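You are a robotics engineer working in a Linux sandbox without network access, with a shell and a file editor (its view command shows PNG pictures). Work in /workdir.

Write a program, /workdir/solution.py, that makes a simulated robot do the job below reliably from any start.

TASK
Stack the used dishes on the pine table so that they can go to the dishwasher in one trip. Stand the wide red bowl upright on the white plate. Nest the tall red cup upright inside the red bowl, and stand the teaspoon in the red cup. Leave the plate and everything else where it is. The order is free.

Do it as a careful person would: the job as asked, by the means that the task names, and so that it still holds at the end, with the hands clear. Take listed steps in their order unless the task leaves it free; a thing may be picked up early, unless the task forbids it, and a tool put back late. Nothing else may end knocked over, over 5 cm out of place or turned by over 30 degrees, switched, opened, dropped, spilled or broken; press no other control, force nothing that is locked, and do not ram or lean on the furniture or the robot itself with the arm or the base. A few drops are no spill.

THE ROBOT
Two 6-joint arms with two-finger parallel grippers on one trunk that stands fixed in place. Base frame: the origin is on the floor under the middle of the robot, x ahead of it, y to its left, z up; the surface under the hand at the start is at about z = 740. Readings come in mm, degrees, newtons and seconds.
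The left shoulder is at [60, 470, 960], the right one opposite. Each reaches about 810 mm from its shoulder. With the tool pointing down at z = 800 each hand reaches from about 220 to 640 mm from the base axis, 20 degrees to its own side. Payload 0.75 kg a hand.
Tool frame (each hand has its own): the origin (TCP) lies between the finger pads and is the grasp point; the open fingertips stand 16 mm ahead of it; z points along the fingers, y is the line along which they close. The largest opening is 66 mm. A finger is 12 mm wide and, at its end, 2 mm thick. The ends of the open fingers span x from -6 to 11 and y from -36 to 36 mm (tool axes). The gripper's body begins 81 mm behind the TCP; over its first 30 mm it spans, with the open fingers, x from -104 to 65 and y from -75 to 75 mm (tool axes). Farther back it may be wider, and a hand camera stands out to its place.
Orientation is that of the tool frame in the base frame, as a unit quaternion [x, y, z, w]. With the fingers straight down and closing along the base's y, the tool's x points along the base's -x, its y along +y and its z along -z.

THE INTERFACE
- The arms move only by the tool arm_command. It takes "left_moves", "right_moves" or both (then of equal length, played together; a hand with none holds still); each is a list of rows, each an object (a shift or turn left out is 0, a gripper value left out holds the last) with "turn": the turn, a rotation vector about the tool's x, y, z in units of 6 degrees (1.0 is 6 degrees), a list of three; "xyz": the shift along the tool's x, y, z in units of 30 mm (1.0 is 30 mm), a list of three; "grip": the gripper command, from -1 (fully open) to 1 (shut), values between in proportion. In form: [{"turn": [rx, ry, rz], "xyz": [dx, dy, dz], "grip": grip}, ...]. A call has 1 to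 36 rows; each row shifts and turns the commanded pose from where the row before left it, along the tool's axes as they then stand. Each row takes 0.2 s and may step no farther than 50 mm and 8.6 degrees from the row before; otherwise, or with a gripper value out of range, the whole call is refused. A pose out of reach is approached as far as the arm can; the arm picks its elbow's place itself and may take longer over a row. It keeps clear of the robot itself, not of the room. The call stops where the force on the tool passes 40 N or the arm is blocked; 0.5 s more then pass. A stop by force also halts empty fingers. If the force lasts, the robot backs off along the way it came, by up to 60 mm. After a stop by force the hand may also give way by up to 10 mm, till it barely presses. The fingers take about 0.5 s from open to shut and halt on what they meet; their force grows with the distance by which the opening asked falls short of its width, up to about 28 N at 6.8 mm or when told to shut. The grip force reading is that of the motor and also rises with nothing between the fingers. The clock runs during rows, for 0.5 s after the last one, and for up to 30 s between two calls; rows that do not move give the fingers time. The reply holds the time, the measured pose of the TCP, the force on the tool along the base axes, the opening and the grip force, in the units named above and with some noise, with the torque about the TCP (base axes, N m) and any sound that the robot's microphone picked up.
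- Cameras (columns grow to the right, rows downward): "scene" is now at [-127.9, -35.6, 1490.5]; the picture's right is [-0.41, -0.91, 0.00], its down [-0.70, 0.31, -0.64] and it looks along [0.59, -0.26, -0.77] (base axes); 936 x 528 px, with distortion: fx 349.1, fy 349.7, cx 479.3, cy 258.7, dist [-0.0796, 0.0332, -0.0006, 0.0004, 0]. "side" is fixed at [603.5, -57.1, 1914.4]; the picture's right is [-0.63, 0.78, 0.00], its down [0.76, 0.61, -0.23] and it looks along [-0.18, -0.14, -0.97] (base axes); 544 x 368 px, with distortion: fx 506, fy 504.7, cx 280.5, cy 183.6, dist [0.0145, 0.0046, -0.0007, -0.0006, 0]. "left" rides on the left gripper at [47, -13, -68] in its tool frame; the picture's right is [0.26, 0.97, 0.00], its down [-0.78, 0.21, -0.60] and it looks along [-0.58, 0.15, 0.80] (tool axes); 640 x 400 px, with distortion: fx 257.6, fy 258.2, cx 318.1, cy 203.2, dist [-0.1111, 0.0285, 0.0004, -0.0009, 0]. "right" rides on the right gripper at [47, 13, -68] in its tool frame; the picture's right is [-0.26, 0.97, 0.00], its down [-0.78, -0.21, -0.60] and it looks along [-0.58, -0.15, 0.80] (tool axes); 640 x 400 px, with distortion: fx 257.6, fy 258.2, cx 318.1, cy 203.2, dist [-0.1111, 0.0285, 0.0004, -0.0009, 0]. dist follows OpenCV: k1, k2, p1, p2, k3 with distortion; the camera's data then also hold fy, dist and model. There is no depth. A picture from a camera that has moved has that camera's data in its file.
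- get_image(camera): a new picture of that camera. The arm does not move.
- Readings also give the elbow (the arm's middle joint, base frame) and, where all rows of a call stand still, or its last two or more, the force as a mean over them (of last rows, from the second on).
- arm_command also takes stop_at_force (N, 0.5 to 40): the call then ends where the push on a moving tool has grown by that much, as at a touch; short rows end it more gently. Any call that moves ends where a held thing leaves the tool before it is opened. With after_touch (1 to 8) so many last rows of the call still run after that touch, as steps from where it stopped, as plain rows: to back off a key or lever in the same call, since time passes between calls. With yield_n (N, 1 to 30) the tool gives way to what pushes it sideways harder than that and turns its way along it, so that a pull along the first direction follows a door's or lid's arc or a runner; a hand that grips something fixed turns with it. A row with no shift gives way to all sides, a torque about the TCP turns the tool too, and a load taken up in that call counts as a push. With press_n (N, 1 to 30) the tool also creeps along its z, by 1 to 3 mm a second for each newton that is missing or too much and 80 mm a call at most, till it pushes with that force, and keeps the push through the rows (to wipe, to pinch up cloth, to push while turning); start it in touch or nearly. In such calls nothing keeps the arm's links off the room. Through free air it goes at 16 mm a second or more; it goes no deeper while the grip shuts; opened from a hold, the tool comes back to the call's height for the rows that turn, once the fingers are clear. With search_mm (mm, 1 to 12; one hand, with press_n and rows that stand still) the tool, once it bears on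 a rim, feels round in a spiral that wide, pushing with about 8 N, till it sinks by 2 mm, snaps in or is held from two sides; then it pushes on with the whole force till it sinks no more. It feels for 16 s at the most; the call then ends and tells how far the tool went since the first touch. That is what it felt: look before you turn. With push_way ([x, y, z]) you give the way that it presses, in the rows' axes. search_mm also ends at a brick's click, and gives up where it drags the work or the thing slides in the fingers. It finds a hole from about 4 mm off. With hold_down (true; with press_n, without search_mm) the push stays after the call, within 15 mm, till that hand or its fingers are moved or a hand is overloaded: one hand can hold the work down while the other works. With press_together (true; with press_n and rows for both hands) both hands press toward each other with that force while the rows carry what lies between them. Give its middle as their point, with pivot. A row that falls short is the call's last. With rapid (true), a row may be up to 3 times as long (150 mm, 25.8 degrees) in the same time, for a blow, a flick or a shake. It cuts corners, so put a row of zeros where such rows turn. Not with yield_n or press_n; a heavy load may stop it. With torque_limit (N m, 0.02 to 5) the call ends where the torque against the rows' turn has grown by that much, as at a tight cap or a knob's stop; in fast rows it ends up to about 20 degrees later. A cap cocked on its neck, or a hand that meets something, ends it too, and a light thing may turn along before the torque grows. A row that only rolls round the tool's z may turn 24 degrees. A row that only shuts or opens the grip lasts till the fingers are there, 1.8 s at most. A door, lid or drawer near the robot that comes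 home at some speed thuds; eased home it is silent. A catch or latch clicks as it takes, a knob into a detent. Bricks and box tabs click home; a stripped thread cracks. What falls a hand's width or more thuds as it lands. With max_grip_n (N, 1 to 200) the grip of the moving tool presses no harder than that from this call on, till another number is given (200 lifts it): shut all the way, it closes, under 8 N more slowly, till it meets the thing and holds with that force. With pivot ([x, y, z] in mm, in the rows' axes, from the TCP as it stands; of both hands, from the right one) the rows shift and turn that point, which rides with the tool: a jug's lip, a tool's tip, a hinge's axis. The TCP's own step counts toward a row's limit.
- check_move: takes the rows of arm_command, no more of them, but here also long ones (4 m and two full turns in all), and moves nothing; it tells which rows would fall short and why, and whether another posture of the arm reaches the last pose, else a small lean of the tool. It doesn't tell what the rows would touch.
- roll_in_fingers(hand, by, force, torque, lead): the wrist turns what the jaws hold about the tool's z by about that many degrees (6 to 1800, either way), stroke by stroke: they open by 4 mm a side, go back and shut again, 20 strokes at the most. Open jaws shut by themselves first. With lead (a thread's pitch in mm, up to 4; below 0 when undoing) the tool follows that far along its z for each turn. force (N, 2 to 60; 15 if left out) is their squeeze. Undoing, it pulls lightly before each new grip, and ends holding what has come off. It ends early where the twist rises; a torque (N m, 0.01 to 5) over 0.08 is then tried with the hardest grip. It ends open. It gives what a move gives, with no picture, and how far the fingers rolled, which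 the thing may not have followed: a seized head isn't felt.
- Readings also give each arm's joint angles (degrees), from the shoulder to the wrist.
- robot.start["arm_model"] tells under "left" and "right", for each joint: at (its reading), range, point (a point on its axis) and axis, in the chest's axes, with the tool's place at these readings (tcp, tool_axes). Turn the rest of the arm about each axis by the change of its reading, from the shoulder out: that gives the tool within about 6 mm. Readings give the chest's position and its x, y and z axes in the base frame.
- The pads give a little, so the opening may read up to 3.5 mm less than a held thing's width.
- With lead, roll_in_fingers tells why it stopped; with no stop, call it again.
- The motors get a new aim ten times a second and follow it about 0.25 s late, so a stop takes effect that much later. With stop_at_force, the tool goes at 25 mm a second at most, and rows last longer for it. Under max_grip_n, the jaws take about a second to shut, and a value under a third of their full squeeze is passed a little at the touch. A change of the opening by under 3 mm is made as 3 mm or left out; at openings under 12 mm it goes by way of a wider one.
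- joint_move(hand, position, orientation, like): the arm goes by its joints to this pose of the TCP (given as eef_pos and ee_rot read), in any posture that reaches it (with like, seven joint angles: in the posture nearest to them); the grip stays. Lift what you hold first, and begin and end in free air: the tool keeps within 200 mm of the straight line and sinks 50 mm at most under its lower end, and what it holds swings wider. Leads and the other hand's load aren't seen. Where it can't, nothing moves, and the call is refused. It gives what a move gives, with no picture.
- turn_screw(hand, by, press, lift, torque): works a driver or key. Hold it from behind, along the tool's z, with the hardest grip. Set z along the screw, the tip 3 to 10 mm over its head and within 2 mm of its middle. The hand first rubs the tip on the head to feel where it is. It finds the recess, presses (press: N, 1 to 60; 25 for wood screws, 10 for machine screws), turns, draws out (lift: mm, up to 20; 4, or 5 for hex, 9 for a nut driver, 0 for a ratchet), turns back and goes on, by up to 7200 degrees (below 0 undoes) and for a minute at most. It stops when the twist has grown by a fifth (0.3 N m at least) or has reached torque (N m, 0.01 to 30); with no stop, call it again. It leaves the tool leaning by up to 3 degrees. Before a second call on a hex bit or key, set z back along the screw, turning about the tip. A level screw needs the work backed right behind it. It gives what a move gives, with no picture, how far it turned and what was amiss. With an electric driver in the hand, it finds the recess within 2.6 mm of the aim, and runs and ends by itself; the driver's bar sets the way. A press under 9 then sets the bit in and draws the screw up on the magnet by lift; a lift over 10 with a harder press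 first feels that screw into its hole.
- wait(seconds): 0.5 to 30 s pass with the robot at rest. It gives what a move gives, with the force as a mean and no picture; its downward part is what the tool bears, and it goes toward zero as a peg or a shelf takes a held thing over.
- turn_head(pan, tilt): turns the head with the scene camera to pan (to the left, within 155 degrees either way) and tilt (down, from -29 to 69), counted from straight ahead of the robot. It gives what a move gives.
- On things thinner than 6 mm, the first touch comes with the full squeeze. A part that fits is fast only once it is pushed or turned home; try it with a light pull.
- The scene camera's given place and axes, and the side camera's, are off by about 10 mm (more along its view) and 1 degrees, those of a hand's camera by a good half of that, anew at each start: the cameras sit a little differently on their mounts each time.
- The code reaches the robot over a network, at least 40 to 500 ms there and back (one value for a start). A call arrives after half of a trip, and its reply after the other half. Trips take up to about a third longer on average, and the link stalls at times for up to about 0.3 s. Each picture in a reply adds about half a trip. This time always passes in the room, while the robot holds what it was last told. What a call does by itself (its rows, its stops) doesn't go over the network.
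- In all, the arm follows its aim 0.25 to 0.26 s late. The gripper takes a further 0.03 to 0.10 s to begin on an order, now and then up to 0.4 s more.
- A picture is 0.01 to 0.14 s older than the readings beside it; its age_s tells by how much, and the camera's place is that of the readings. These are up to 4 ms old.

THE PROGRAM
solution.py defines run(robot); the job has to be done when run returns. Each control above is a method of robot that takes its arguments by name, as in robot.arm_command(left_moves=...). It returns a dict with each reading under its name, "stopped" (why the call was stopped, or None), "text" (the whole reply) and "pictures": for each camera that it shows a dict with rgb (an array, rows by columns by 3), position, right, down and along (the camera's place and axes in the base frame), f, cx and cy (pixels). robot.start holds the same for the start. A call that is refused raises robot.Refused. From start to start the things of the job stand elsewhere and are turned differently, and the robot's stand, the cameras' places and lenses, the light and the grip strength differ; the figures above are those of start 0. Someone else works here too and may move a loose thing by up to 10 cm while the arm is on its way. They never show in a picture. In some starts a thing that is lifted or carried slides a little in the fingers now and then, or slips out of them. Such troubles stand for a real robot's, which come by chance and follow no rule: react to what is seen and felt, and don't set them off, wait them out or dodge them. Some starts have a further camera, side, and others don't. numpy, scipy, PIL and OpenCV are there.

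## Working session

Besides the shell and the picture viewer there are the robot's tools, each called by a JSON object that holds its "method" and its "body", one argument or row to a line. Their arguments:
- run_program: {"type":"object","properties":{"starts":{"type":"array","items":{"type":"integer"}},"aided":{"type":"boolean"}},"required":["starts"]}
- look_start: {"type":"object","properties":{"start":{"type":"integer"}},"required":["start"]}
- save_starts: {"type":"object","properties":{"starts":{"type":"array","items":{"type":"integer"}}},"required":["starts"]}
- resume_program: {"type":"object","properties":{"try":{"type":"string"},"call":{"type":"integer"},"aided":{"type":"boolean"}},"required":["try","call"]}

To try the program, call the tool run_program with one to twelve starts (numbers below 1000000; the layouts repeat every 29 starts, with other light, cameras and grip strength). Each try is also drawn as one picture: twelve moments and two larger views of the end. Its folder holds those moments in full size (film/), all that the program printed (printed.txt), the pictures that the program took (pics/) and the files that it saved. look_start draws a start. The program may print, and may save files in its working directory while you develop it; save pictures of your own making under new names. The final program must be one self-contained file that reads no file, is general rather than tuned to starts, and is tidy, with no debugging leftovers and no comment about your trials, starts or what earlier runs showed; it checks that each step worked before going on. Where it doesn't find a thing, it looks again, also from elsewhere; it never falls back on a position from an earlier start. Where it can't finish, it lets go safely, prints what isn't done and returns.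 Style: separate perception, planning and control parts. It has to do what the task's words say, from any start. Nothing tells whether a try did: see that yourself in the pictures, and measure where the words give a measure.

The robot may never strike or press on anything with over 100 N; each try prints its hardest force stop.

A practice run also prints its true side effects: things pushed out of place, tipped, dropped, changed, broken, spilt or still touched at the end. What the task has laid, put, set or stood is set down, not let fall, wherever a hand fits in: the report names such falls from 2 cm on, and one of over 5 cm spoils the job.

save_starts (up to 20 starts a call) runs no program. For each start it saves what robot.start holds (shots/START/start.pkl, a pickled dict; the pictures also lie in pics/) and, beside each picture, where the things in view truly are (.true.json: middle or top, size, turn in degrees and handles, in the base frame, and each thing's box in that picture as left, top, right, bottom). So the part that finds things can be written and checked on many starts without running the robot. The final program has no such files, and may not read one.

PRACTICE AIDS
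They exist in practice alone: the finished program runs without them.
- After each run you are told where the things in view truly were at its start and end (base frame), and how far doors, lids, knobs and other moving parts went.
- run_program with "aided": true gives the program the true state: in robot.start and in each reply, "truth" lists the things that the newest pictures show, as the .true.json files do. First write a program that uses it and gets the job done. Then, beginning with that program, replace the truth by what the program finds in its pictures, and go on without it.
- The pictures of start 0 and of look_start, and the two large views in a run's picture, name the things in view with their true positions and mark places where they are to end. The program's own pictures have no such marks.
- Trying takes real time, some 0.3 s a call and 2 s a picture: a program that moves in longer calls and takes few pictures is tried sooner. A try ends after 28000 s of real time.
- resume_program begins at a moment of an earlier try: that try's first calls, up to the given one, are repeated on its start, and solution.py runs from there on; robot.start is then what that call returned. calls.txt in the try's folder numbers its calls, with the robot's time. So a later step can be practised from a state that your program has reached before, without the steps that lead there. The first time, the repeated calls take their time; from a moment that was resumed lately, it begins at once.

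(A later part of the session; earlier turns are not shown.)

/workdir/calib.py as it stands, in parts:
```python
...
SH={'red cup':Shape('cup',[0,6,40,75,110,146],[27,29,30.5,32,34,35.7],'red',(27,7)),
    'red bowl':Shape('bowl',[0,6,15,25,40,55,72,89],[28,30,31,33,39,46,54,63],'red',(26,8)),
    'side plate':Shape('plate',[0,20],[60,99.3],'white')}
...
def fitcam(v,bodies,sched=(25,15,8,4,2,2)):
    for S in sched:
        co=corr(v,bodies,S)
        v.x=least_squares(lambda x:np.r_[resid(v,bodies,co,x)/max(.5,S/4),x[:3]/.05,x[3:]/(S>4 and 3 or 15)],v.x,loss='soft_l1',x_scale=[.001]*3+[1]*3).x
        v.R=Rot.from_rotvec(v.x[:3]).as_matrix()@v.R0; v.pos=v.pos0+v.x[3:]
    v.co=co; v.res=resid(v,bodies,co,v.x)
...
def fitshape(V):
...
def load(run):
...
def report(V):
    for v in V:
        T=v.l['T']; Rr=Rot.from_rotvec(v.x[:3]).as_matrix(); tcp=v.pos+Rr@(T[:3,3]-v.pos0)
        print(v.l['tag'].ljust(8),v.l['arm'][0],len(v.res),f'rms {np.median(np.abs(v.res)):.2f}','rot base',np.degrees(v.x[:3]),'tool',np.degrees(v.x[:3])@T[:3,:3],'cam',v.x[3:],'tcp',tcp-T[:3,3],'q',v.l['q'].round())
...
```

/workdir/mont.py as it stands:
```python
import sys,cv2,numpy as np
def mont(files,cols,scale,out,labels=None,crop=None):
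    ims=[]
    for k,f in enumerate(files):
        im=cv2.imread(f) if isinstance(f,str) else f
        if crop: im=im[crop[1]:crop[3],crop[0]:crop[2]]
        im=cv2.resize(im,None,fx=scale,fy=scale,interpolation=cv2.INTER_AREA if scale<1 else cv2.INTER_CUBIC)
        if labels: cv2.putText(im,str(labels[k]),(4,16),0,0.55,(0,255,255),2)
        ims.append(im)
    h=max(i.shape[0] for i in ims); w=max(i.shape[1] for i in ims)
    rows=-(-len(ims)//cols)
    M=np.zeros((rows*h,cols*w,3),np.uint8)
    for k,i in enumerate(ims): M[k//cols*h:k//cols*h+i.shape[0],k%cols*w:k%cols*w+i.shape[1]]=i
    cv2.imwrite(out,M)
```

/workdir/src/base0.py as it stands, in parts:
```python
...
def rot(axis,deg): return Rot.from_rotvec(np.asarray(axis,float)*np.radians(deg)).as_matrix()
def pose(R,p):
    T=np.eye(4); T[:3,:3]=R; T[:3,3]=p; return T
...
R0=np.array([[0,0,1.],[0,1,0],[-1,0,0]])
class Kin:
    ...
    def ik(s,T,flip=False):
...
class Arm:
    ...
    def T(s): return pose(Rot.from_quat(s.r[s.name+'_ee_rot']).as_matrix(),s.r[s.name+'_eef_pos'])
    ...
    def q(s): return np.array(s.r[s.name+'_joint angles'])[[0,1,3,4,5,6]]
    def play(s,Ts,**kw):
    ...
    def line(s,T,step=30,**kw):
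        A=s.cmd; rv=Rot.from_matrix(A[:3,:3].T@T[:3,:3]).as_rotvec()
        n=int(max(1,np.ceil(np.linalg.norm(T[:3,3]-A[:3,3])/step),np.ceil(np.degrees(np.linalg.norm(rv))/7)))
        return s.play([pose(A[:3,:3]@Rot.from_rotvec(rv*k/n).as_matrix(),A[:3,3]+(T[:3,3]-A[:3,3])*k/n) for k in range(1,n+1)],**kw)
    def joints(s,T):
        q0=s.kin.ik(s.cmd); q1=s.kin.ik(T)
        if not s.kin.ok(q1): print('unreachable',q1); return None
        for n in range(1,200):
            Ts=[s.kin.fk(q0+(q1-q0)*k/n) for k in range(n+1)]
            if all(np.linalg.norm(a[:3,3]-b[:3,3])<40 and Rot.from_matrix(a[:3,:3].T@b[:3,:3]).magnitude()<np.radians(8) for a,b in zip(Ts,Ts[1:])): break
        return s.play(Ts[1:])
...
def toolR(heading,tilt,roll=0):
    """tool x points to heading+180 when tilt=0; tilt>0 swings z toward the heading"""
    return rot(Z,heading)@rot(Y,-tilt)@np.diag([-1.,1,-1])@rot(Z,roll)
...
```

{"method": "run_program", "body": {
  "starts": [0,3,20],
  "aided": true
}}

```text
start 0: the program ran to its end; ended at 249 s after 129 calls; force stops 1, the hardest at 40 N; side effects: none; picture: runs/005_start0/film.png
truly, at the start (base frame, mm): red bowl middle [544.0, -100.0, 785.0], turned -105.0 degrees; side plate middle [333.0, -312.0, 750.0], turned -75.0 degrees; red cup middle [590.0, -322.0, 813.0], turned -136.0 degrees; teaspoon middle [269.0, -46.0, 747.0], turned -169.0 degrees; sponge middle [655.0, 310.0, 756.0]
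truly, at the end (base frame, mm): red bowl middle [544.0, -100.0, 785.0], turned -105.0 degrees; side plate middle [333.0, -312.0, 750.0], turned -75.0 degrees; red cup middle [590.0, -322.0, 813.0], turned -136.0 degrees; teaspoon middle [269.0, -46.0, 747.0], turned -169.0 degrees
174.8 p [562.8  48.6 966.3] lag [-2.8  0.6  1.4] [-0.7  0.4 -0.5] q [  29.5   46.    49.    43.7   59.8 -158.7] F [-26.1, 15.0, -4.3] w 65.9 0.0
p14 t 182.6 p [472.8 -76.8 941.2] lag [  0.3  -1.2 -15.9] [-0.5 -0.4 -0.8] q [ 46.   46.7  52.8  37.5  43.4 121.8] F [22.6, -21.4, -0.9] w 65.9 0.0
p15 t 186.6 p [378.7 -22.1 959.2] lag [ -0.1  -4.9 -13.2] [ 0.2  0.2 -1.1] q [ 43.2  33.2  75.5  56.2  57.7 -13.5] F [16.9, -16.7, -2.0] w 65.9 0.0
p16 t 190.1 p [ 420.9   -2.6 1013.7] lag [-0.7  0.4  4.9] [-0.1 -0.8 -1.3] q [ 56.4  36.8  46.9 -11.7  76.3 -44.1] F [-15.7, 25.9, -10.8] w 65.9 0.0
p17 t 191.8 p [301.1 -90.4 994. ] lag [  2.   -0.6 -14.8] [ 0.6  0.8 -0.6] q [ 68.7  36.4  52.   -6.5  66.7 -50.9] F [11.7, -31.3, 6.2] w 65.9 0.1
p18 t 194.7 p [553.2 133.2 966. ] lag [-3.4 -1.5  2.1] [-0.6 -0.6 -0.3] q [  22.1   44.9   47.7   40.3   79.3 -100.3] F [-28.5, 11.6, -4.6] w 65.9 0.0
p19 t 199.0 p [516.8  -8.6 973.4] lag [-0.9  1.1  4.5] [1.  0.2 0.1] q [33.2 51.2 42.4 54.9 66.2 29.6] F [-16.8, 12.7, 0.2] w 65.9 0.2
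p20 t 203.3 p [454.3 -26.  983.8] lag [  1.2  -0.5 -24.1] [ 1.7  0.6 -1.2] q [ 48.7  45.7  37.2   9.3  73.8 -58.2] F [-2.6, 3.3, -10.7] w 65.9 0.0
p21 t 209.3 p [457.7 -81.6 969.5] lag [-0.8 -2.1  2.2] [ 0.1  0.7 -0.2] q [ 47.9  45.2  48.7  29.9  49.  120.7] F [3.5, -2.2, 2.2] w 65.9 0.1
p22 t 214.0 p [476.5 -62.9 967.1] lag [-2.  -1.3  5.1] [ 0.1 -0.7 -0.6] q [ 41.2  54.   34.7  44.2  65.2 -29.7] F [-19.7, 15.9, -1.6] w 65.9 0.1
p23 t 216.3 p [329.9 -60.6 986.8] lag [  0.9  -4.7 -13.2] [ 0.8  0.5 -0.7] q [ 66.6  33.7  58.1 -11.9  65.3 -12.4] F [11.4, -26.9, 4.7] w 65.9 0.0
p24 t 219.6 p [ 486.1  -22.7 1015.2] lag [-5.   2.5  2.8] [-0.3 -0.1 -0.6] q [  44.9   40.3   45.2   16.1   60.5 -128.4] F [-21.4, 20.4, -5.7] w 65.9 0.0
p25 t 223.5 p [ 357.5  -74.1 1009.8] lag [ 2.9 -1.3  1. ] [-0.1 -0.9  0.1] q [ 52.7  40.9  44.7  29.3  72.6 -15.8] F [10.4, -13.1, 5.5] w 65.9 0.0
p26 t 226.0 p [463.3   9.8 968.7] lag [ -0.7  -4.4 -16.1] [ 1.4 -0.1 -1.5] q [ 42.5  34.4  63.5  24.3  55.1 -77.7] F [20.7, -18.9, 2.2] w 65.9 0.0
p27 t 227.9 p [440.8 -24.7 968.5] lag [-0.9 -0.3  5.1] [ 0.4 -0.8 -0.5] q [ 51.9  39.8  51.    1.6  63.6 -26.9] F [-16.7, 23.2, -6.5] w 65.9 0.3
p28 t 233.6 p [ 306.8 -111.9  996.2] lag [  2.8  -2.1 -14.4] [ 0.1 -1.4 -0.4] q [  79.5   36.3   65.8  -58.2   53.6 -153.2] F [5.4, -27.1, 0.7] w 65.9 0.1
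p29 t 243.4 p [ 413.9 -115.2 1013.6] lag [-2.5 -0.1  4.7] [ 0.3  0.1 -0.3] q [ 59.6  43.9  40.9  -3.4  53.  116.4] F [-16.8, 26.2, -7.0] w 65.9 0.1

start 3: the program ran to its end; ended at 270 s after 127 calls; force stops 0; side effects: none; picture: runs/005_start3/film.png
truly, at the start (base frame, mm): red bowl middle [587.0, 52.0, 785.0], turned 122.0 degrees; side plate middle [287.0, 4.0, 750.0], turned -162.0 degrees; red cup middle [497.0, -200.0, 813.0], turned 109.0 degrees; teaspoon middle [319.0, 227.0, 747.0], turned -10.0 degrees
truly, at the end (base frame, mm): red bowl middle [587.0, 52.0, 785.0], turned 122.0 degrees; side plate middle [287.0, 4.0, 750.0], turned -162.0 degrees; red cup middle [497.0, -200.0, 813.0], turned 109.0 degrees; teaspoon middle [319.0, 227.0, 747.0], turned -10.0 degrees
 [22.2, -19.8, 6.4] w 66.0 0.1
p13 t 198.9 p [398.4 160.5 947.5] lag [  0.8   0.2 -15. ] [1.1 2.  0.6] q [ 36.5  12.5  98.   16.8  55.1 -60.6] F [11.4, -10.3, -0.4] w 66.0 0.0
p14 t 202.0 p [ 471.8  135.7 1066.7] lag [-0.8  1.  -6.6] [-1.2  0.3 -0. ] q [ 27.1  37.6  38.6  34.5 102.3   3.7] F [-23.7, 11.4, -10.2] w 66.0 0.0
p15 t 204.4 p [324.6  39.9 932.9] lag [  1.5   1.3 -24.9] [-1.4  2.4 -0.6] q [53.8 31.2 69.8 11.9 78.5  4.9] F [13.5, -16.9, 0.4] w 66.0 0.1
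p16 t 206.9 p [319.6  30.  928.7] lag [  0.    2.4 -24.1] [0.6 3.2 0.1] q [ 64.6  27.5  77.5 -14.4  67.4 -15.5] F [8.6, -18.3, 0.0] w 66.0 0.2
p17 t 209.5 p [ 321.3   78.2 1001.9] lag [ -0.9  -0.5 -25.4] [1.9 1.8 1.1] q [ 64.5  21.1  74.4 -19.8  83.6 -60.5] F [-0.2, 0.5, -7.9] w 66.0 0.2
p18 t 214.4 p [ 391.3  103.  1005.3] lag [-0.1  1.3 -8.4] [-1.5 -0.2  0.5] q [36.4 20.9 77.1 30.7 76.  33.1] F [5.6, -4.3, 5.5] w 66.0 0.0
p19 t 218.9 p [494.4  50.3 949.7] lag [-0.8  3.3 -8. ] [ 1.1  1.  -0.3] q [ 35.   41.8  53.4  30.4  70.  -99.2] F [-19.8, 12.6, -3.2] w 66.0 0.1
p20 t 221.9 p [312.9   2.9 970.6] lag [  3.3  -1.1 -24.9] [-0.1  2.5  0.8] q [64.6 31.6 61.6 -8.2 80.3 -8.5] F [9.4, -20.0, 1.6] w 66.0 0.1
p21 t 225.8 p [299.9 -30.2 981. ] lag [  1.1   2.6 -10.3] [-1.2 -1.1  0.5] q [67.5 39.3 46.4 -8.8 88.9 95. ] F [-8.7, 24.4, -6.7] w 66.0 0.0
p22 t 230.6 p [447.5   9.5 964.2] lag [-0.9  1.3 -9. ] [0.7 1.  0.2] q [ 54.9  49.   33.2 -15.3  86.9 -59.4] F [-17.3, 24.2, -6.6] w 66.0 0.0
p23 t 234.0 p [440.2  88.1 945.3] lag [ -1.3  -0.3 -22.5] [ 2.1 -1.5  0.6] q [  46.7   16.8   98.5   -9.5   26.7 -137.8] F [10.9, -13.2, -1.3] w 66.0 0.2
p24 t 236.2 p [477.3  34.  970.2] lag [-0.7  3.1 -8.3] [ 0.5 -0.7  0.2] q [  54.7   33.9   65.1  -31.8   57.3 -147.4] F [-10.8, 16.7, -2.8] w 66.0 0.0
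p25 t 240.8 p [494.7 152.  990.3] lag [  1.7   0.1 -26.7] [ 2.3  2.2 -0.2] q [ 29.1  29.7  63.3  19.9  77.3 -77. ] F [2.0, -2.3, -6.4] w 66.0 0.1
p26 t 247.1 p [ 246.7  203.5 1003.1] lag [ 2.7 -0.8 -6.6] [-0.4 -1.2  0.9] q [ 43.6 -30.9 147.5  65.1  20.7  73.7] F [9.2, -6.2, 1.7] w 66.0 0.0
p27 t 253.8 p [ 398.3  132.5 1023.6] lag [ 0.3  2.3 -5.4] [ 0.5  1.  -0.1] q [ 44.2  15.   78.    1.8  74.6 -78.1] F [-11.0, 12.0, -6.6] w 66.0 0.0
p28 t 262.0 p [563.  195.6 970.3] lag [-2.2  1.5 -5.1] [ 0.8 -0.9  0.6] q [ 16.9  34.5  64.6  38.4  69.5 156.7] F [-20.4, 5.2, -3.8] w 66.0 0.1
p29 t 264.8 p [ 435.5   -8.5 1050.4] lag [  1.7  -0.8 -29.4] [-0.7 -3.1  0.2] q [ 50.7  22.6  71.4   5.4  42.  152.6] F [13.4, -16.7, 4.0] w 66.0 0.0

start 20: the program ran to its end; ended at 294 s after 128 calls; force stops 0; side effects: none; picture: runs/005_start20/film.png
truly, at the start (base frame, mm): red bowl middle [571.0, 42.0, 785.0], turned -9.0 degrees; side plate middle [370.0, 48.0, 750.0], turned 180.0 degrees; red cup middle [497.0, -130.0, 813.0], turned -37.0 degrees; teaspoon middle [294.0, 286.0, 747.0], turned 110.0 degrees
truly, at the end (base frame, mm): red bowl middle [571.0, 42.0, 785.0], turned -9.0 degrees; side plate middle [370.0, 48.0, 750.0], turned 180.0 degrees; red cup middle [497.0, -130.0, 813.0], turned -37.0 degrees; teaspoon middle [294.0, 286.0, 747.0], turned 110.0 degrees
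 214.6 p [ 485.7  111.7 1046.9] lag [-3.1 -1.4  2.1] [-0.2  0.2  0.4] q [ 35.5  33.8  44.5  12.8  88.4 -81.7] F [-21.2, 13.6, -10.1] w 65.9 0.2
p14 t 220.2 p [ 306.5   33.8 1043.1] lag [  1.3  -3.  -11.6] [ 0.3 -1.7  0.1] q [  72.1    6.    98.6  -44.7   45.5 -160.3] F [5.7, -16.4, 2.1] w 65.9 0.1
p15 t 225.1 p [487.6  62.7 997.5] lag [-1.1 -1.6  1.3] [-0.6  0.1  0.5] q [ 43.1  45.1  32.7   1.5  89.8 -92.1] F [-23.1, 21.6, -9.7] w 65.9 0.0
p16 t 230.8 p [259.9  20.  944.8] lag [  2.5  -1.  -11.2] [-1.6 -0.1  0.7] q [ 80.   17.5  99.4 -48.9  51.7 108.7] F [3.0, -17.4, -1.8] w 65.9 0.1
p17 t 235.8 p [ 392.2   89.5 1057.3] lag [-1.7 -1.7  1.9] [-0.8 -0.1 -0.5] q [ 48.5  34.7  38.9   0.9 107.1 -41.2] F [-18.8, 20.1, -13.0] w 65.9 0.0
p18 t 240.1 p [ 477.7  148.3 1053.9] lag [  0.3  -4.3 -13.2] [ 0.5 -1.3 -0.3] q [  37.4   14.7   76.1    0.7   61.2 -162.4] F [16.0, -14.1, 5.6] w 65.9 0.0
p19 t 243.6 p [ 418.4   58.5 1066.4] lag [-0.4  1.1  3.7] [-0.1  0.2  0.1] q [ 54.2  30.   47.9 -14.7  87.7 -63.8] F [-14.2, 20.4, -10.5] w 65.9 0.1
p20 t 246.5 p [ 335.6   -3.1 1026.6] lag [-0.1 -1.7  4.7] [-0.4  0.  -1.1] q [ 73.5  36.7  50.7 -40.7  90.5 -94.4] F [0.8, -1.3, 4.7] w 65.9 0.1
p21 t 250.4 p [517.8 249.3 990.6] lag [  1.9  -0.  -13.6] [ 1.1  0.2 -0.4] q [ 14.9  30.7  63.3  28.4  87.7 -88.3] F [23.7, -6.7, 1.2] w 65.9 0.0
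p22 t 253.8 p [430.4 106.9 949.3] lag [  3.6  -0.8 -13.4] [-0.3  1.2 -0.4] q [33.5 29.6 73.8 30.8 73.4  0.8] F [17.0, -10.3, 0.3] w 65.9 0.1
p23 t 258.9 p [442.9  78.9 950.6] lag [  0.1  -1.  -15.4] [ 2.1 -0.4 -0.4] q [ 51.5  27.5  75.1 -18.9  60.4 -95.2] F [8.8, -9.9, -2.6] w 65.9 0.1
p24 t 261.3 p [ 308.7   80.5 1033.9] lag [ 3.  -7.4 -9.6] [0.6 0.7 0.7] q [ 69.7  13.2  83.2 -30.5  76.8 -39.9] F [7.1, -16.9, 2.7] w 65.9 0.0
p25 t 268.8 p [ 478.7  100.8 1031.2] lag [-3.9 -1.1  1.1] [ 0.1 -0.3  0.7] q [ 38.4  23.1  67.4   9.2  64.3 157.6] F [-15.0, 11.7, -5.1] w 65.9 0.1
p26 t 272.8 p [ 294.    48.8 1020.2] lag [ -0.9  -1.5 -10.9] [-0.9 -0.9  0.1] q [ 67.5   0.6 109.1 -32.9  30.3 131.6] F [5.3, -10.9, -2.0] w 65.9 0.1
p27 t 276.5 p [364.4   6.4 952.6] lag [-1.1 -1.7  2.2] [ 0.  -0.8 -0.3] q [58.  41.2 47.7 -3.7 87.6 41.2] F [-14.4, 22.2, -6.3] w 65.9 0.0
p28 t 282.7 p [ 302.3  -20.1 1045.1] lag [ 0.5 -2.2 -0.6] [ 0.6  0.2 -0.3] q [  76.6   42.5   35.5  -38.7  101.4 -125.9] F [-5.3, 25.9, -8.5] w 65.9 0.0
p29 t 288.6 p [259.  112.6 953.4] lag [-0.5 -3.8 -7.4] [-0.6  1.   0.3] q [ 67.   -5.2 126.3 -30.8  25.   38.7] F [5.3, -14.2, -0.8] w 65.9 0.0
```

```bash
cd /workdir && grep -A1 -B1 STOPPED runs/005_start0/printed.txt | cut -c1-220; cat > calib2.py <<'E'
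from calib import *
SH['red cup'].r=np.array([28.35,31.77,32.89,33.86,34.62,36.07]); SH['red cup'].floor=(28.2,7)
SH['red bowl'].r=np.array([28.37,29.96,31.28,34.28,40.1,46.06,54.36,62.81]); SH['red bowl'].floor=(26.3,8); SH['side plate'].r[1]=100
ALL=[]
for run in ['runs/005_start0','runs/005_start3','runs/005_start20']:
    V=load(run)
    for v in V:
        fitcam(v,v.bodies,(40,25,15,8,4,2,2)); v.run=run
        if np.median(np.abs(v.res))<0.3 and sum(len(c[1])>30 for c in v.co)>=2: ALL.append(v)
    print(run,len(V),len(ALL))
for it in range(2):
    fitshape(ALL[::2])
    for v in ALL: fitcam(v,v.bodies,(3,2))
pickle.dump([dict(run=v.run,R=v.R,pos=v.pos,R0=v.R0,pos0=v.pos0,n=len(v.res),**{k:v.l[k] for k in v.l if k not in('pic','truth')}) for v in ALL],open('calib_poses.pkl','wb'))
report([v for v in ALL if v.run.endswith('t3')][::2])
E
time python3 calib2.py
```

```text
p0 t 117.5 p [ 435.5 -145.   994.5] lag [ 2.7  3.8 -7.3] [-1.1 -1.3  0.8] q [ 57.7  52.3  31.8   4.4  47.9 108.7] F [-18.0, 29.0, -5.0] w 65.9 0.0
STOPPED stopped in row 7 (left hand): the force on the tool passed its limit at 40 N (the readings are from after the stop); the commanded pose is now the measured one
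p1 t 119.8 p [ 434.3 -129.7  975.2] lag [0. 0. 0.] [ 0. -0. -0.] q [57.7 50.7 36.1  1.4 49.7 67.3] F [-9.4, 16.0, -3.3] w 65.9 0.3
runs/005_start0 60 55
runs/005_start3 60 105
runs/005_start20 60 163
cup [28.36 31.5  32.75 33.54 34.34 35.56] (np.float64(28.41499585456025), 7) 
bowl [28.04 29.67 31.26 34.19 40.27 46.41 54.   63.11] (np.float64(26.29238870847414), 8) plate [60.   99.74]
cup [28.42 31.46 32.74 33.51 34.31 35.46] (np.float64(28.453049103581783), 7) 
bowl [27.99 29.66 31.15 34.23 40.27 46.44 53.92 63.13] (np.float64(26.28514179618864), 8) plate [60.   99.71]
p0       r 277 rms 0.16 rot base [-0.33  2.57  2.34] tool [-1.96  1.61 -2.4 ] cam [  3.4  -21.35   4.93] tcp [ -0.83 -20.09   2.96] q [67. 16. 71. -4. 93. 12.]
p2       r 273 rms 0.17 rot base [0.44 2.46 2.76] tool [-1.    2.2  -2.83] cam [ -0.34 -19.15   8.61] tcp [ -3.87 -16.82   7.11] q [ 58.  44.  39.   6. 101.  36.]
p4       r 318 rms 0.18 rot base [0.51 2.65 2.36] tool [-2.38  1.18 -2.4 ] cam [  2.   -19.73   4.1 ] tcp [ -2.46 -17.63   2.7 ] q [51. 18. 69. -1. 94. -1.]
p6       r 199 rms 0.18 rot base [0.26 3.01 2.38] tool [-2.89 -0.72 -2.44] cam [  9.45 -17.79   3.7 ] tcp [  3.92 -16.92   3.22] q [ 48.  40.  42.  -6.  96. -46.]
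p8       r 261 rms 0.13 rot base [-1.21  1.23  2.18] tool [ 1.96  0.94 -1.74] cam [-6.38 -7.36  2.97] tcp [-7.42 -7.54  2.49] q [ 66.  12.  76.   4.  72. 101.]
p10      r 322 rms 0.21 rot base [0.1  3.81 2.27] tool [-2.01 -2.91 -2.68] cam [15.57 -8.59  1.29] tcp [ 9.4  -9.46  3.04] q [  42.   39.   40.   -9.  101. -100.]
p12      r 299 rms 0.27 rot base [2.7  0.18 3.07] tool [-0.44 -3.25 -2.45] cam [15.09 -6.83 -0.17] tcp [10.78 -6.8   3.61] q [  -5.   23.   81.   37.   85. -133.]
p16      r 325 rms 0.23 rot base [-2.    1.78  1.55] tool [ 2.5  -0.53 -1.74] cam [-1.87 -0.3  -1.73] tcp [-3.25 -1.89 -1.7 ] q [ 57.  42.  34. -14.  75. 131.]
p18      r 282 rms 0.17 rot base [-1.79  2.1   0.87] tool [ 2.55  0.41 -1.31] cam [-3.87 -5.01 -1.42] tcp [-5.42 -6.16 -1.83] q [ 62.  17.  86. -19.  63. 117.]
p20      r 309 rms 0.20 rot base [ 1.85 -0.72  2.41] tool [ 0.23  2.02 -2.37] cam [-7.89 -6.41 11.12] tcp [-7.88 -3.59 11.95] q [17. 26. 70. 50. 82. 61.]
p22      r 193 rms 0.20 rot base [0.31 2.75 2.42] tool [-1.93 -2.46 -1.94] cam [12.33 -9.94 -0.13] tcp [  7.2  -10.64   1.31] q [ 45.   7.  83.   5.  82. -90.]
p24      r 255 rms 0.28 rot base [0.49 0.42 2.18] tool [ 1.62  0.79 -1.38] cam [-4.65  2.79  8.04] tcp [-5.43  3.44  8.09] q [ 29.   0. 103.  36.  56. 101.]
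p26      r 235 rms 0.21 rot base [0.18 3.27 1.99] tool [-3.13 -0.93 -2.01] cam [ 10.28 -16.6    2.06] tcp [  4.8  -15.85   1.32] q [ 46.  10.  82.  -8.  82. -51.]
p28      r 290 rms 0.16 rot base [ 1.67 -0.13  1.86] tool [-2.4  -0.09 -0.7 ] cam [-2.33 -7.97 -6.02] tcp [-3.55 -5.   -4.72] q [ 26. -22. 148.  58.  24. -43.]
p0       l 292 rms 0.25 rot base [ 1.49 -1.35 -0.52] tool [-0.87  1.76  0.66] cam [2.04 4.45 3.45] tcp [3.45 6.23 2.85] q [ 60.  36.  53. -17.  91. -52.]
p2       l 275 rms 0.20 rot base [ 0.61 -1.81 -0.81] tool [-0.59  1.48  1.32] cam [4.37 1.56 6.31] tcp [6.11 2.15 6.31] q [ 83.  -8. 120. -48.  59. -60.]
p4       l 226 rms 0.26 rot base [ 1.6  -0.16 -1.14] tool [-0.81  1.46  1.05] cam [-8.42  3.42 -3.77] tcp [-9.47  3.47 -5.26] q [ 25.   1. 116.  48.  51. -40.]
p7       l 204 rms 0.26 rot base [ 0.9  -0.26 -0.78] tool [ 0.17 -1.05  0.6 ] cam [ 2.91 -6.85  1.19] tcp [ 2.85 -5.21  0.59] q [ 20.  40.  61.  51.  74. 127.]
p10      l 330 rms 0.22 rot base [ 1.09 -0.72 -0.74] tool [-0.71 -0.64  1.15] cam [-5.77 -2.18 -2.95] tcp [-4.94 -1.74 -2.16] q [65.  8. 87. -3. 62. 84.]
p14      l 214 rms 0.28 rot base [ 2.04 -0.41 -0.34] tool [-1.95  0.8  -0.05] cam [-7.17 -1.56  0.14] tcp [-7.01  0.5  -1.34] q [ 27.  38.  39.  34. 102.   4.]
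p16      l 308 rms 0.26 rot base [ 1.57 -1.21 -0.72] tool [-1.29  1.2   1.15] cam [-0.19  5.73  0.87] tcp [0.46 6.92 0.3 ] q [ 65.  28.  78. -14.  67. -16.]
p18      l 290 rms 0.25 rot base [ 1.54 -0.15 -1.12] tool [-1.74  0.23  0.74] cam [-6.08 -2.04 -0.43] tcp [-6.27 -0.66 -0.89] q [36. 21. 77. 31. 76. 33.]
p21      l 302 rms 0.19 rot base [ 0.85 -0.6  -0.41] tool [-0.41 -0.87  0.57] cam [-3.98 -3.75 -1.88] tcp [-3.12 -3.19 -0.91] q [68. 39. 46. -9. 89. 95.]
p24      l 238 rms 0.26 rot base [ 0.55 -1.24 -0.87] tool [0.54 1.02 1.13] cam [ 3.47 -3.11  4.82] tcp [ 5.4  -2.39  5.01] q [  55.   34.   65.  -32.   57. -147.]
p27      l 271 rms 0.22 rot base [ 1.73 -1.33 -0.43] tool [-0.16  2.04  0.88] cam [1.43 3.57 0.97] tcp [ 2.41  5.45 -0.9 ] q [ 44.  15.  78.   2.  75. -78.]
real	0m33.091s
user	0m33.598s
sys	0m1.195s
```

```bash
cd /workdir && cat > calib3.py <<'E'
import sys,pickle; sys.path.insert(0,'src')
from base0 import *
np.set_printoptions(suppress=True,precision=2,linewidth=220)
D=pickle.load(open('calib_poses.pkl','rb'))
def axes(k,q):
    R=rot(Z,k.sign*q[0]); A=[Z,R@Y,R@Y]; e=k.sh+R@rot(Y,q[1]+k.off)@Z*k.l1; R=R@rot(Y,q[1]+q[2]-90); w=e+R@X*k.l2
    A.append(R@X); R=R@rot(X,k.sign*q[3]); A.append(R@Y); R=R@rot(Y,q[4]); A.append(R@X)
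    return np.array(A),np.array([k.sh,k.sh,e,w,w,w]),e,w,w+R@X*k.l3
def design(d,parts):
    k=Kin(d['model'][d['arm']],np.array([0,0,960.])); A,P,e,w,tcp=axes(k,d['q']); c=d['pos0']; T=d['T']; cols={}
    J=np.array([np.r_[a,np.radians(1)*np.cross(a,c-p)] for a,p in zip(A,P)])
    masses=[((k.sh+e)/2,0.8,1),((e+w)/2,0.8,3),(w+(tcp-w)*0.45,0.7,5)]
    tau=np.array([sum(m*9.8*np.cross((x-P[j])/1000,-Z)@A[j] for x,m,last in masses if last>=j) for j in range(6)])
    dq=d['qcmd']-d['qprev']; sg=np.array([k.sign,1,1,k.sign,1,k.sign])
    out=[]
    if 'off' in parts: out+=[(f'off{j}',J[j]) for j in range(6)]
    if 'camt' in parts: out+=[(f'ct{j}',np.r_[0,0,0,T[:3,j]]) for j in range(3)]
    if 'camr' in parts: out+=[(f'cr{j}',np.r_[T[:3,j],0,0,0]) for j in range(2)]
    if 'sag' in parts: out+=[(f'sag{j}',J[j]*tau[j]) for j in range(1,5)]
    if 'gsg' in parts: out+=[(f'gsg{j}',J[j]*np.tanh(tau[j]/.05)) for j in (3,4)]
    if 'back' in parts: out+=[(f'bk{j}',J[j]*np.sign(dq[j])*sg[j]) for j in range(6)]
    if 'gain' in parts: out+=[(f'gain{j}',J[j]*(d['q'][j]-[45,20,70,0,70,0][j])/100) for j in range(6)]
    if 'base' in parts: out+=[(f'b{j}',np.r_[0,0,0,np.eye(3)[j]]) for j in range(3)]
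    y=np.r_[Rot.from_matrix(d['R']@d['R0'].T).as_rotvec(degrees=True),d['pos']-c]
    return [n for n,_ in out],np.array([v for _,v in out]).T,y
W=np.array([4,4,4,1,1,1.])
for parts in [('off',),('off','camt','camr'),('off','camt','camr','sag'),('off','camt','camr','sag','back'),('off','camt','camr','sag','gsg'),('off','camt','camr','sag','gain'),('off','camt','camr','sag','base')]:
  print(parts)
  for run in sorted({d['run'] for d in D}):
    for arm in('right','left'):
        S=[design(d,parts) for d in D if d['run']==run and d['arm']==arm]; A=np.concatenate([s[1]*W[:,None] for s in S]); y=np.concatenate([s[2]*W for s in S])
        w=np.ones(len(y))
        for it in range(5):
            x=np.linalg.solve(A.T@(A*w[:,None])+np.eye(A.shape[1])*.1,A.T@(y*w)); r=y-A@x; w=1/(1+(r/3)**2)
        r=r.reshape(-1,6)/W
        print('  ',run[-7:],arm[0],len(S),'res',1.48*np.median(np.abs(r),0),x if len(parts)<5 else x[15:])
E
python3 calib3.py
```

```text
('off',)
   _start0 r 28 res [0.47 0.61 0.21 8.64 8.48 2.37] [-1.03  2.01 -2.3   2.51  2.93  4.5 ]
   _start0 l 27 res [0.15 0.3  0.2  1.88 2.65 1.93] [ 0.8   0.16 -0.39 -2.24  0.59  3.22]
   start20 r 29 res [0.34 0.3  0.35 5.72 7.01 3.77] [-0.45  1.78 -1.07  0.76  0.28  4.97]
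   start20 l 29 res [0.35 0.17 0.13 5.36 3.96 3.1 ] [ 0.13  1.31 -1.09 -0.49 -0.26 -1.87]
   _start3 r 28 res [0.66 0.49 0.15 9.07 9.55 1.87] [-1.27 -0.68  0.39  2.19  2.21 -3.59]
   _start3 l 22 res [0.59 0.31 0.2  4.71 4.02 2.48] [-0.38 -0.27  0.23  1.63  0.57  0.12]
('off', 'camt', 'camr')
   _start0 r 28 res [0.34 0.45 0.16 2.75 1.82 1.88] [-1.47  0.88 -2.06  2.63  3.54  4.12 -7.88 -2.98  7.53  0.07  0.6 ]
   _start0 l 27 res [0.15 0.11 0.15 0.9  0.91 0.82] [ 0.93 -0.38  0.1  -2.31  0.7   3.34 -3.11  1.02  3.17 -0.32  0.  ]
   start20 r 29 res [0.27 0.18 0.08 0.82 1.43 0.91] [-0.47  0.05 -0.11  0.76  0.94  4.96 -9.24 -0.52 10.87  0.02  0.02]
   start20 l 29 res [0.2  0.16 0.06 1.12 0.97 0.59] [ 0.24 -0.22  0.09 -0.56  0.11 -1.75 -5.88  4.89  7.64 -0.28  0.07]
   _start3 r 28 res [0.37 0.34 0.2  1.75 1.64 1.56] [-1.35  0.14 -0.63  2.1   2.42 -3.57  9.68 -5.63  0.09 -0.25 -0.54]
   _start3 l 22 res [0.2  0.24 0.16 1.56 1.26 0.89] [-0.38  0.13 -0.2   1.41  0.37  0.12  5.32 -1.04 -0.28 -0.23  0.58]
('off', 'camt', 'camr', 'sag')
   _start0 r 28 res [0.31 0.44 0.15 2.83 2.03 1.29] [-1.46  1.39 -1.61  2.62  3.55  4.13 -7.84 -2.91  7.42  0.05  0.57 -0.08 -0.15  0.3   0.16]
   _start0 l 27 res [0.16 0.14 0.13 0.84 0.85 0.62] [ 0.94 -0.83  0.01 -2.35  0.62  3.36 -3.11  0.99  3.46 -0.3   0.02  0.05  0.04  0.29  0.31]
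   start20 r 29 res [0.31 0.17 0.1  0.78 1.52 0.52] [-0.47  0.31 -0.69  0.74  0.97  4.97 -9.19 -0.49 10.64  0.02 -0.   -0.03  0.17 -0.24 -0.52]
   start20 l 29 res [0.2  0.15 0.05 1.12 1.02 0.79] [ 0.24 -0.2  -0.7  -0.56  0.13 -1.75 -5.82  4.88  7.58 -0.27  0.08 -0.    0.24  0.02 -0.24]
   _start3 r 28 res [0.24 0.29 0.15 1.83 1.81 0.74] [-1.36  0.66 -0.01  2.15  2.5  -3.59  9.64 -5.63 -0.01 -0.22 -0.56 -0.07 -0.22  0.37 -0.6 ]
   _start3 l 22 res [0.22 0.21 0.16 1.44 1.35 1.15] [-0.38  0.46 -1.4   1.42  0.4   0.12  5.45 -1.11 -0.58 -0.22  0.56 -0.04  0.35 -0.15 -0.44]
('off', 'camt', 'camr', 'sag', 'back')
   _start0 r 28 res [0.36 0.47 0.14 2.86 2.03 1.16] [-0.01 -0.02  0.08 -0.03 -0.    0.02]
   _start0 l 27 res [0.14 0.16 0.14 0.84 0.87 0.63] [ 0.01 -0.    0.01 -0.02  0.01  0.01]
   start20 r 29 res [0.3  0.16 0.09 1.06 1.19 0.44] [-0.05  0.01  0.03  0.01  0.    0.  ]
   start20 l 29 res [0.22 0.15 0.07 1.06 1.06 0.57] [-0.01  0.01 -0.02 -0.   -0.03  0.01]
   _start3 r 28 res [0.23 0.25 0.16 1.7  1.77 0.66] [-0.02  0.04  0.06  0.01  0.07  0.03]
   _start3 l 22 res [0.23 0.23 0.14 1.38 1.33 1.07] [-0.05  0.03  0.03 -0.03  0.07  0.01]
('off', 'camt', 'camr', 'sag', 'gsg')
   _start0 r 28 res [0.31 0.42 0.15 2.85 2.   1.26] [-0.08 -0.04]
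   _start0 l 27 res [0.16 0.13 0.14 0.86 0.84 0.62] [0.01 0.02]
   start20 r 29 res [0.31 0.16 0.1  0.78 1.52 0.52] [ 0.   -0.01]
   start20 l 29 res [0.21 0.16 0.05 1.11 1.01 0.79] [0.02 0.01]
   _start3 r 28 res [0.23 0.25 0.16 1.83 1.87 0.77] [-0.08 -0.11]
   _start3 l 22 res [0.21 0.23 0.15 1.42 1.4  1.18] [-0.09  0.03]
('off', 'camt', 'camr', 'sag', 'gain')
   _start0 r 28 res [0.36 0.47 0.26 1.8  1.68 1.08] [-1.34  1.35  0.95  0.12  1.5  -0.05]
   _start0 l 27 res [0.15 0.17 0.14 0.95 0.9  0.49] [-0.04 -0.4   0.21 -0.08  0.12 -0.04]
   start20 r 29 res [0.29 0.17 0.09 0.93 1.32 0.49] [-0.29  2.    0.49  0.26  0.27 -0.03]
   start20 l 29 res [0.19 0.15 0.07 0.94 0.92 0.59] [-0.16  0.01 -0.23  0.17 -0.44  0.03]
   _start3 r 28 res [0.21 0.24 0.17 2.04 1.31 0.96] [-0.82  3.03 -0.24  0.5  -0.24  0.03]
   _start3 l 22 res [0.22 0.24 0.16 1.42 1.16 1.08] [ 0.9   0.19 -0.26 -0.01 -0.14  0.02]
('off', 'camt', 'camr', 'sag', 'base')
   _start0 r 28 res [0.13 0.34 0.11 1.25 0.79 0.95] [ 8.95 -4.73 -1.98]
   _start0 l 27 res [0.11 0.1  0.09 1.09 0.63 0.6 ] [0.57 0.66 3.18]
   start20 r 29 res [0.14 0.14 0.07 0.85 1.19 0.55] [ 4.33 -0.14 -4.72]
   start20 l 29 res [0.15 0.14 0.08 1.   0.73 0.62] [-0.66  0.99 -0.27]
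   _start3 r 28 res [0.12 0.17 0.1  1.09 0.58 0.75] [ 7.7  -2.91 -2.58]
   _start3 l 22 res [0.19 0.18 0.11 1.37 1.2  0.81] [ 0.28 -1.47  2.52]
```

```bash
cd /workdir
cat > src/exp3.py <<'E'
def run(robot):
    import sys; sys.stdout=open('out.txt','w')
    np.set_printoptions(suppress=True,precision=1,linewidth=200)
    R=Arm(robot,'right'); L=Arm(robot,'left')
    def lag(a): return np.round(a.T[:3,3]-a.cmd[:3,3],1)
    def ql(a): return np.round(a.q-a.kin.ik(a.cmd),1)
    for a in (R,L):
        s=1 if a.name=='left' else -1
        P=lambda z,dx=0: pose(toolR(-20*s,15),[520+dx,250*s,z])
        a.joints(P(1060))
        for step in (30,10,4):
            for z in (960,1060):
                a.line(P(z),step=step); o=f'{a.name} step {step} to {z}: {lag(a)} {ql(a)} F{a.r[a.name+"_contact_force"]}'
                for k in range(2):
                    a.r=robot.wait(seconds=1.5); o+=f' wait {lag(a)}'
                a.play([a.cmd]*5); o+=f' zeros {lag(a)}'
                print(o)
        print('stepwise down')
        for z in range(1050,950,-10): a.line(P(z),step=4); print(z,lag(a),ql(a),a.r[a.name+"_contact_force"])
        print('closed loop')
        for z in (1040,1000,970,960):
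            a.line(P(z),step=20); o=f'{z} {lag(a)}'
            for k in range(5):
                e=P(z)[:3,3]-a.T[:3,3]; a.line(pose(a.cmd[:3,:3],a.cmd[:3,3]+0.8*e),step=5); o+=f' {np.round(a.T[:3,3]-P(z)[:3,3],1)}'
            print(o,lag(a))
        a.joints(pose(toolR(10*s,0),[380,540*s,1100]))
    sys.stdout.flush()
E
cat src/base0.py src/exp3.py > solution.py
```

```text
(no output)
```

{"method": "run_program", "body": {
  "starts": [0,3],
  "aided": true
}}

```text
start 0: the program ran to its end; ended at 189 s after 120 calls; force stops 0; side effects: none; picture: runs/006_start0/film.png
truly, at the start (base frame, mm): red bowl middle [544.0, -100.0, 785.0], turned -105.0 degrees; side plate middle [333.0, -312.0, 750.0], turned -75.0 degrees; red cup middle [590.0, -322.0, 813.0], turned -136.0 degrees; teaspoon middle [269.0, -46.0, 747.0], turned -169.0 degrees; sponge middle [655.0, 310.0, 756.0]
truly, at the end (base frame, mm): red bowl middle [544.0, -100.0, 785.0], turned -105.0 degrees; side plate middle [333.0, -312.0, 750.0], turned -75.0 degrees; red cup middle [590.0, -322.0, 813.0], turned -136.0 degrees; teaspoon middle [269.0, -46.0, 747.0], turned -169.0 degrees

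start 3: the program ran to its end; ended at 207 s after 120 calls; force stops 0; side effects: none; picture: runs/006_start3/film.png
truly, at the start (base frame, mm): red bowl middle [587.0, 52.0, 785.0], turned 122.0 degrees; side plate middle [287.0, 4.0, 750.0], turned -162.0 degrees; red cup middle [497.0, -200.0, 813.0], turned 109.0 degrees; teaspoon middle [319.0, 227.0, 747.0], turned -10.0 degrees
truly, at the end (base frame, mm): red bowl middle [587.0, 52.0, 785.0], turned 122.0 degrees; side plate middle [287.0, 4.0, 750.0], turned -162.0 degrees; red cup middle [497.0, -200.0, 813.0], turned 109.0 degrees; teaspoon middle [319.0, 227.0, 747.0], turned -10.0 degrees
```

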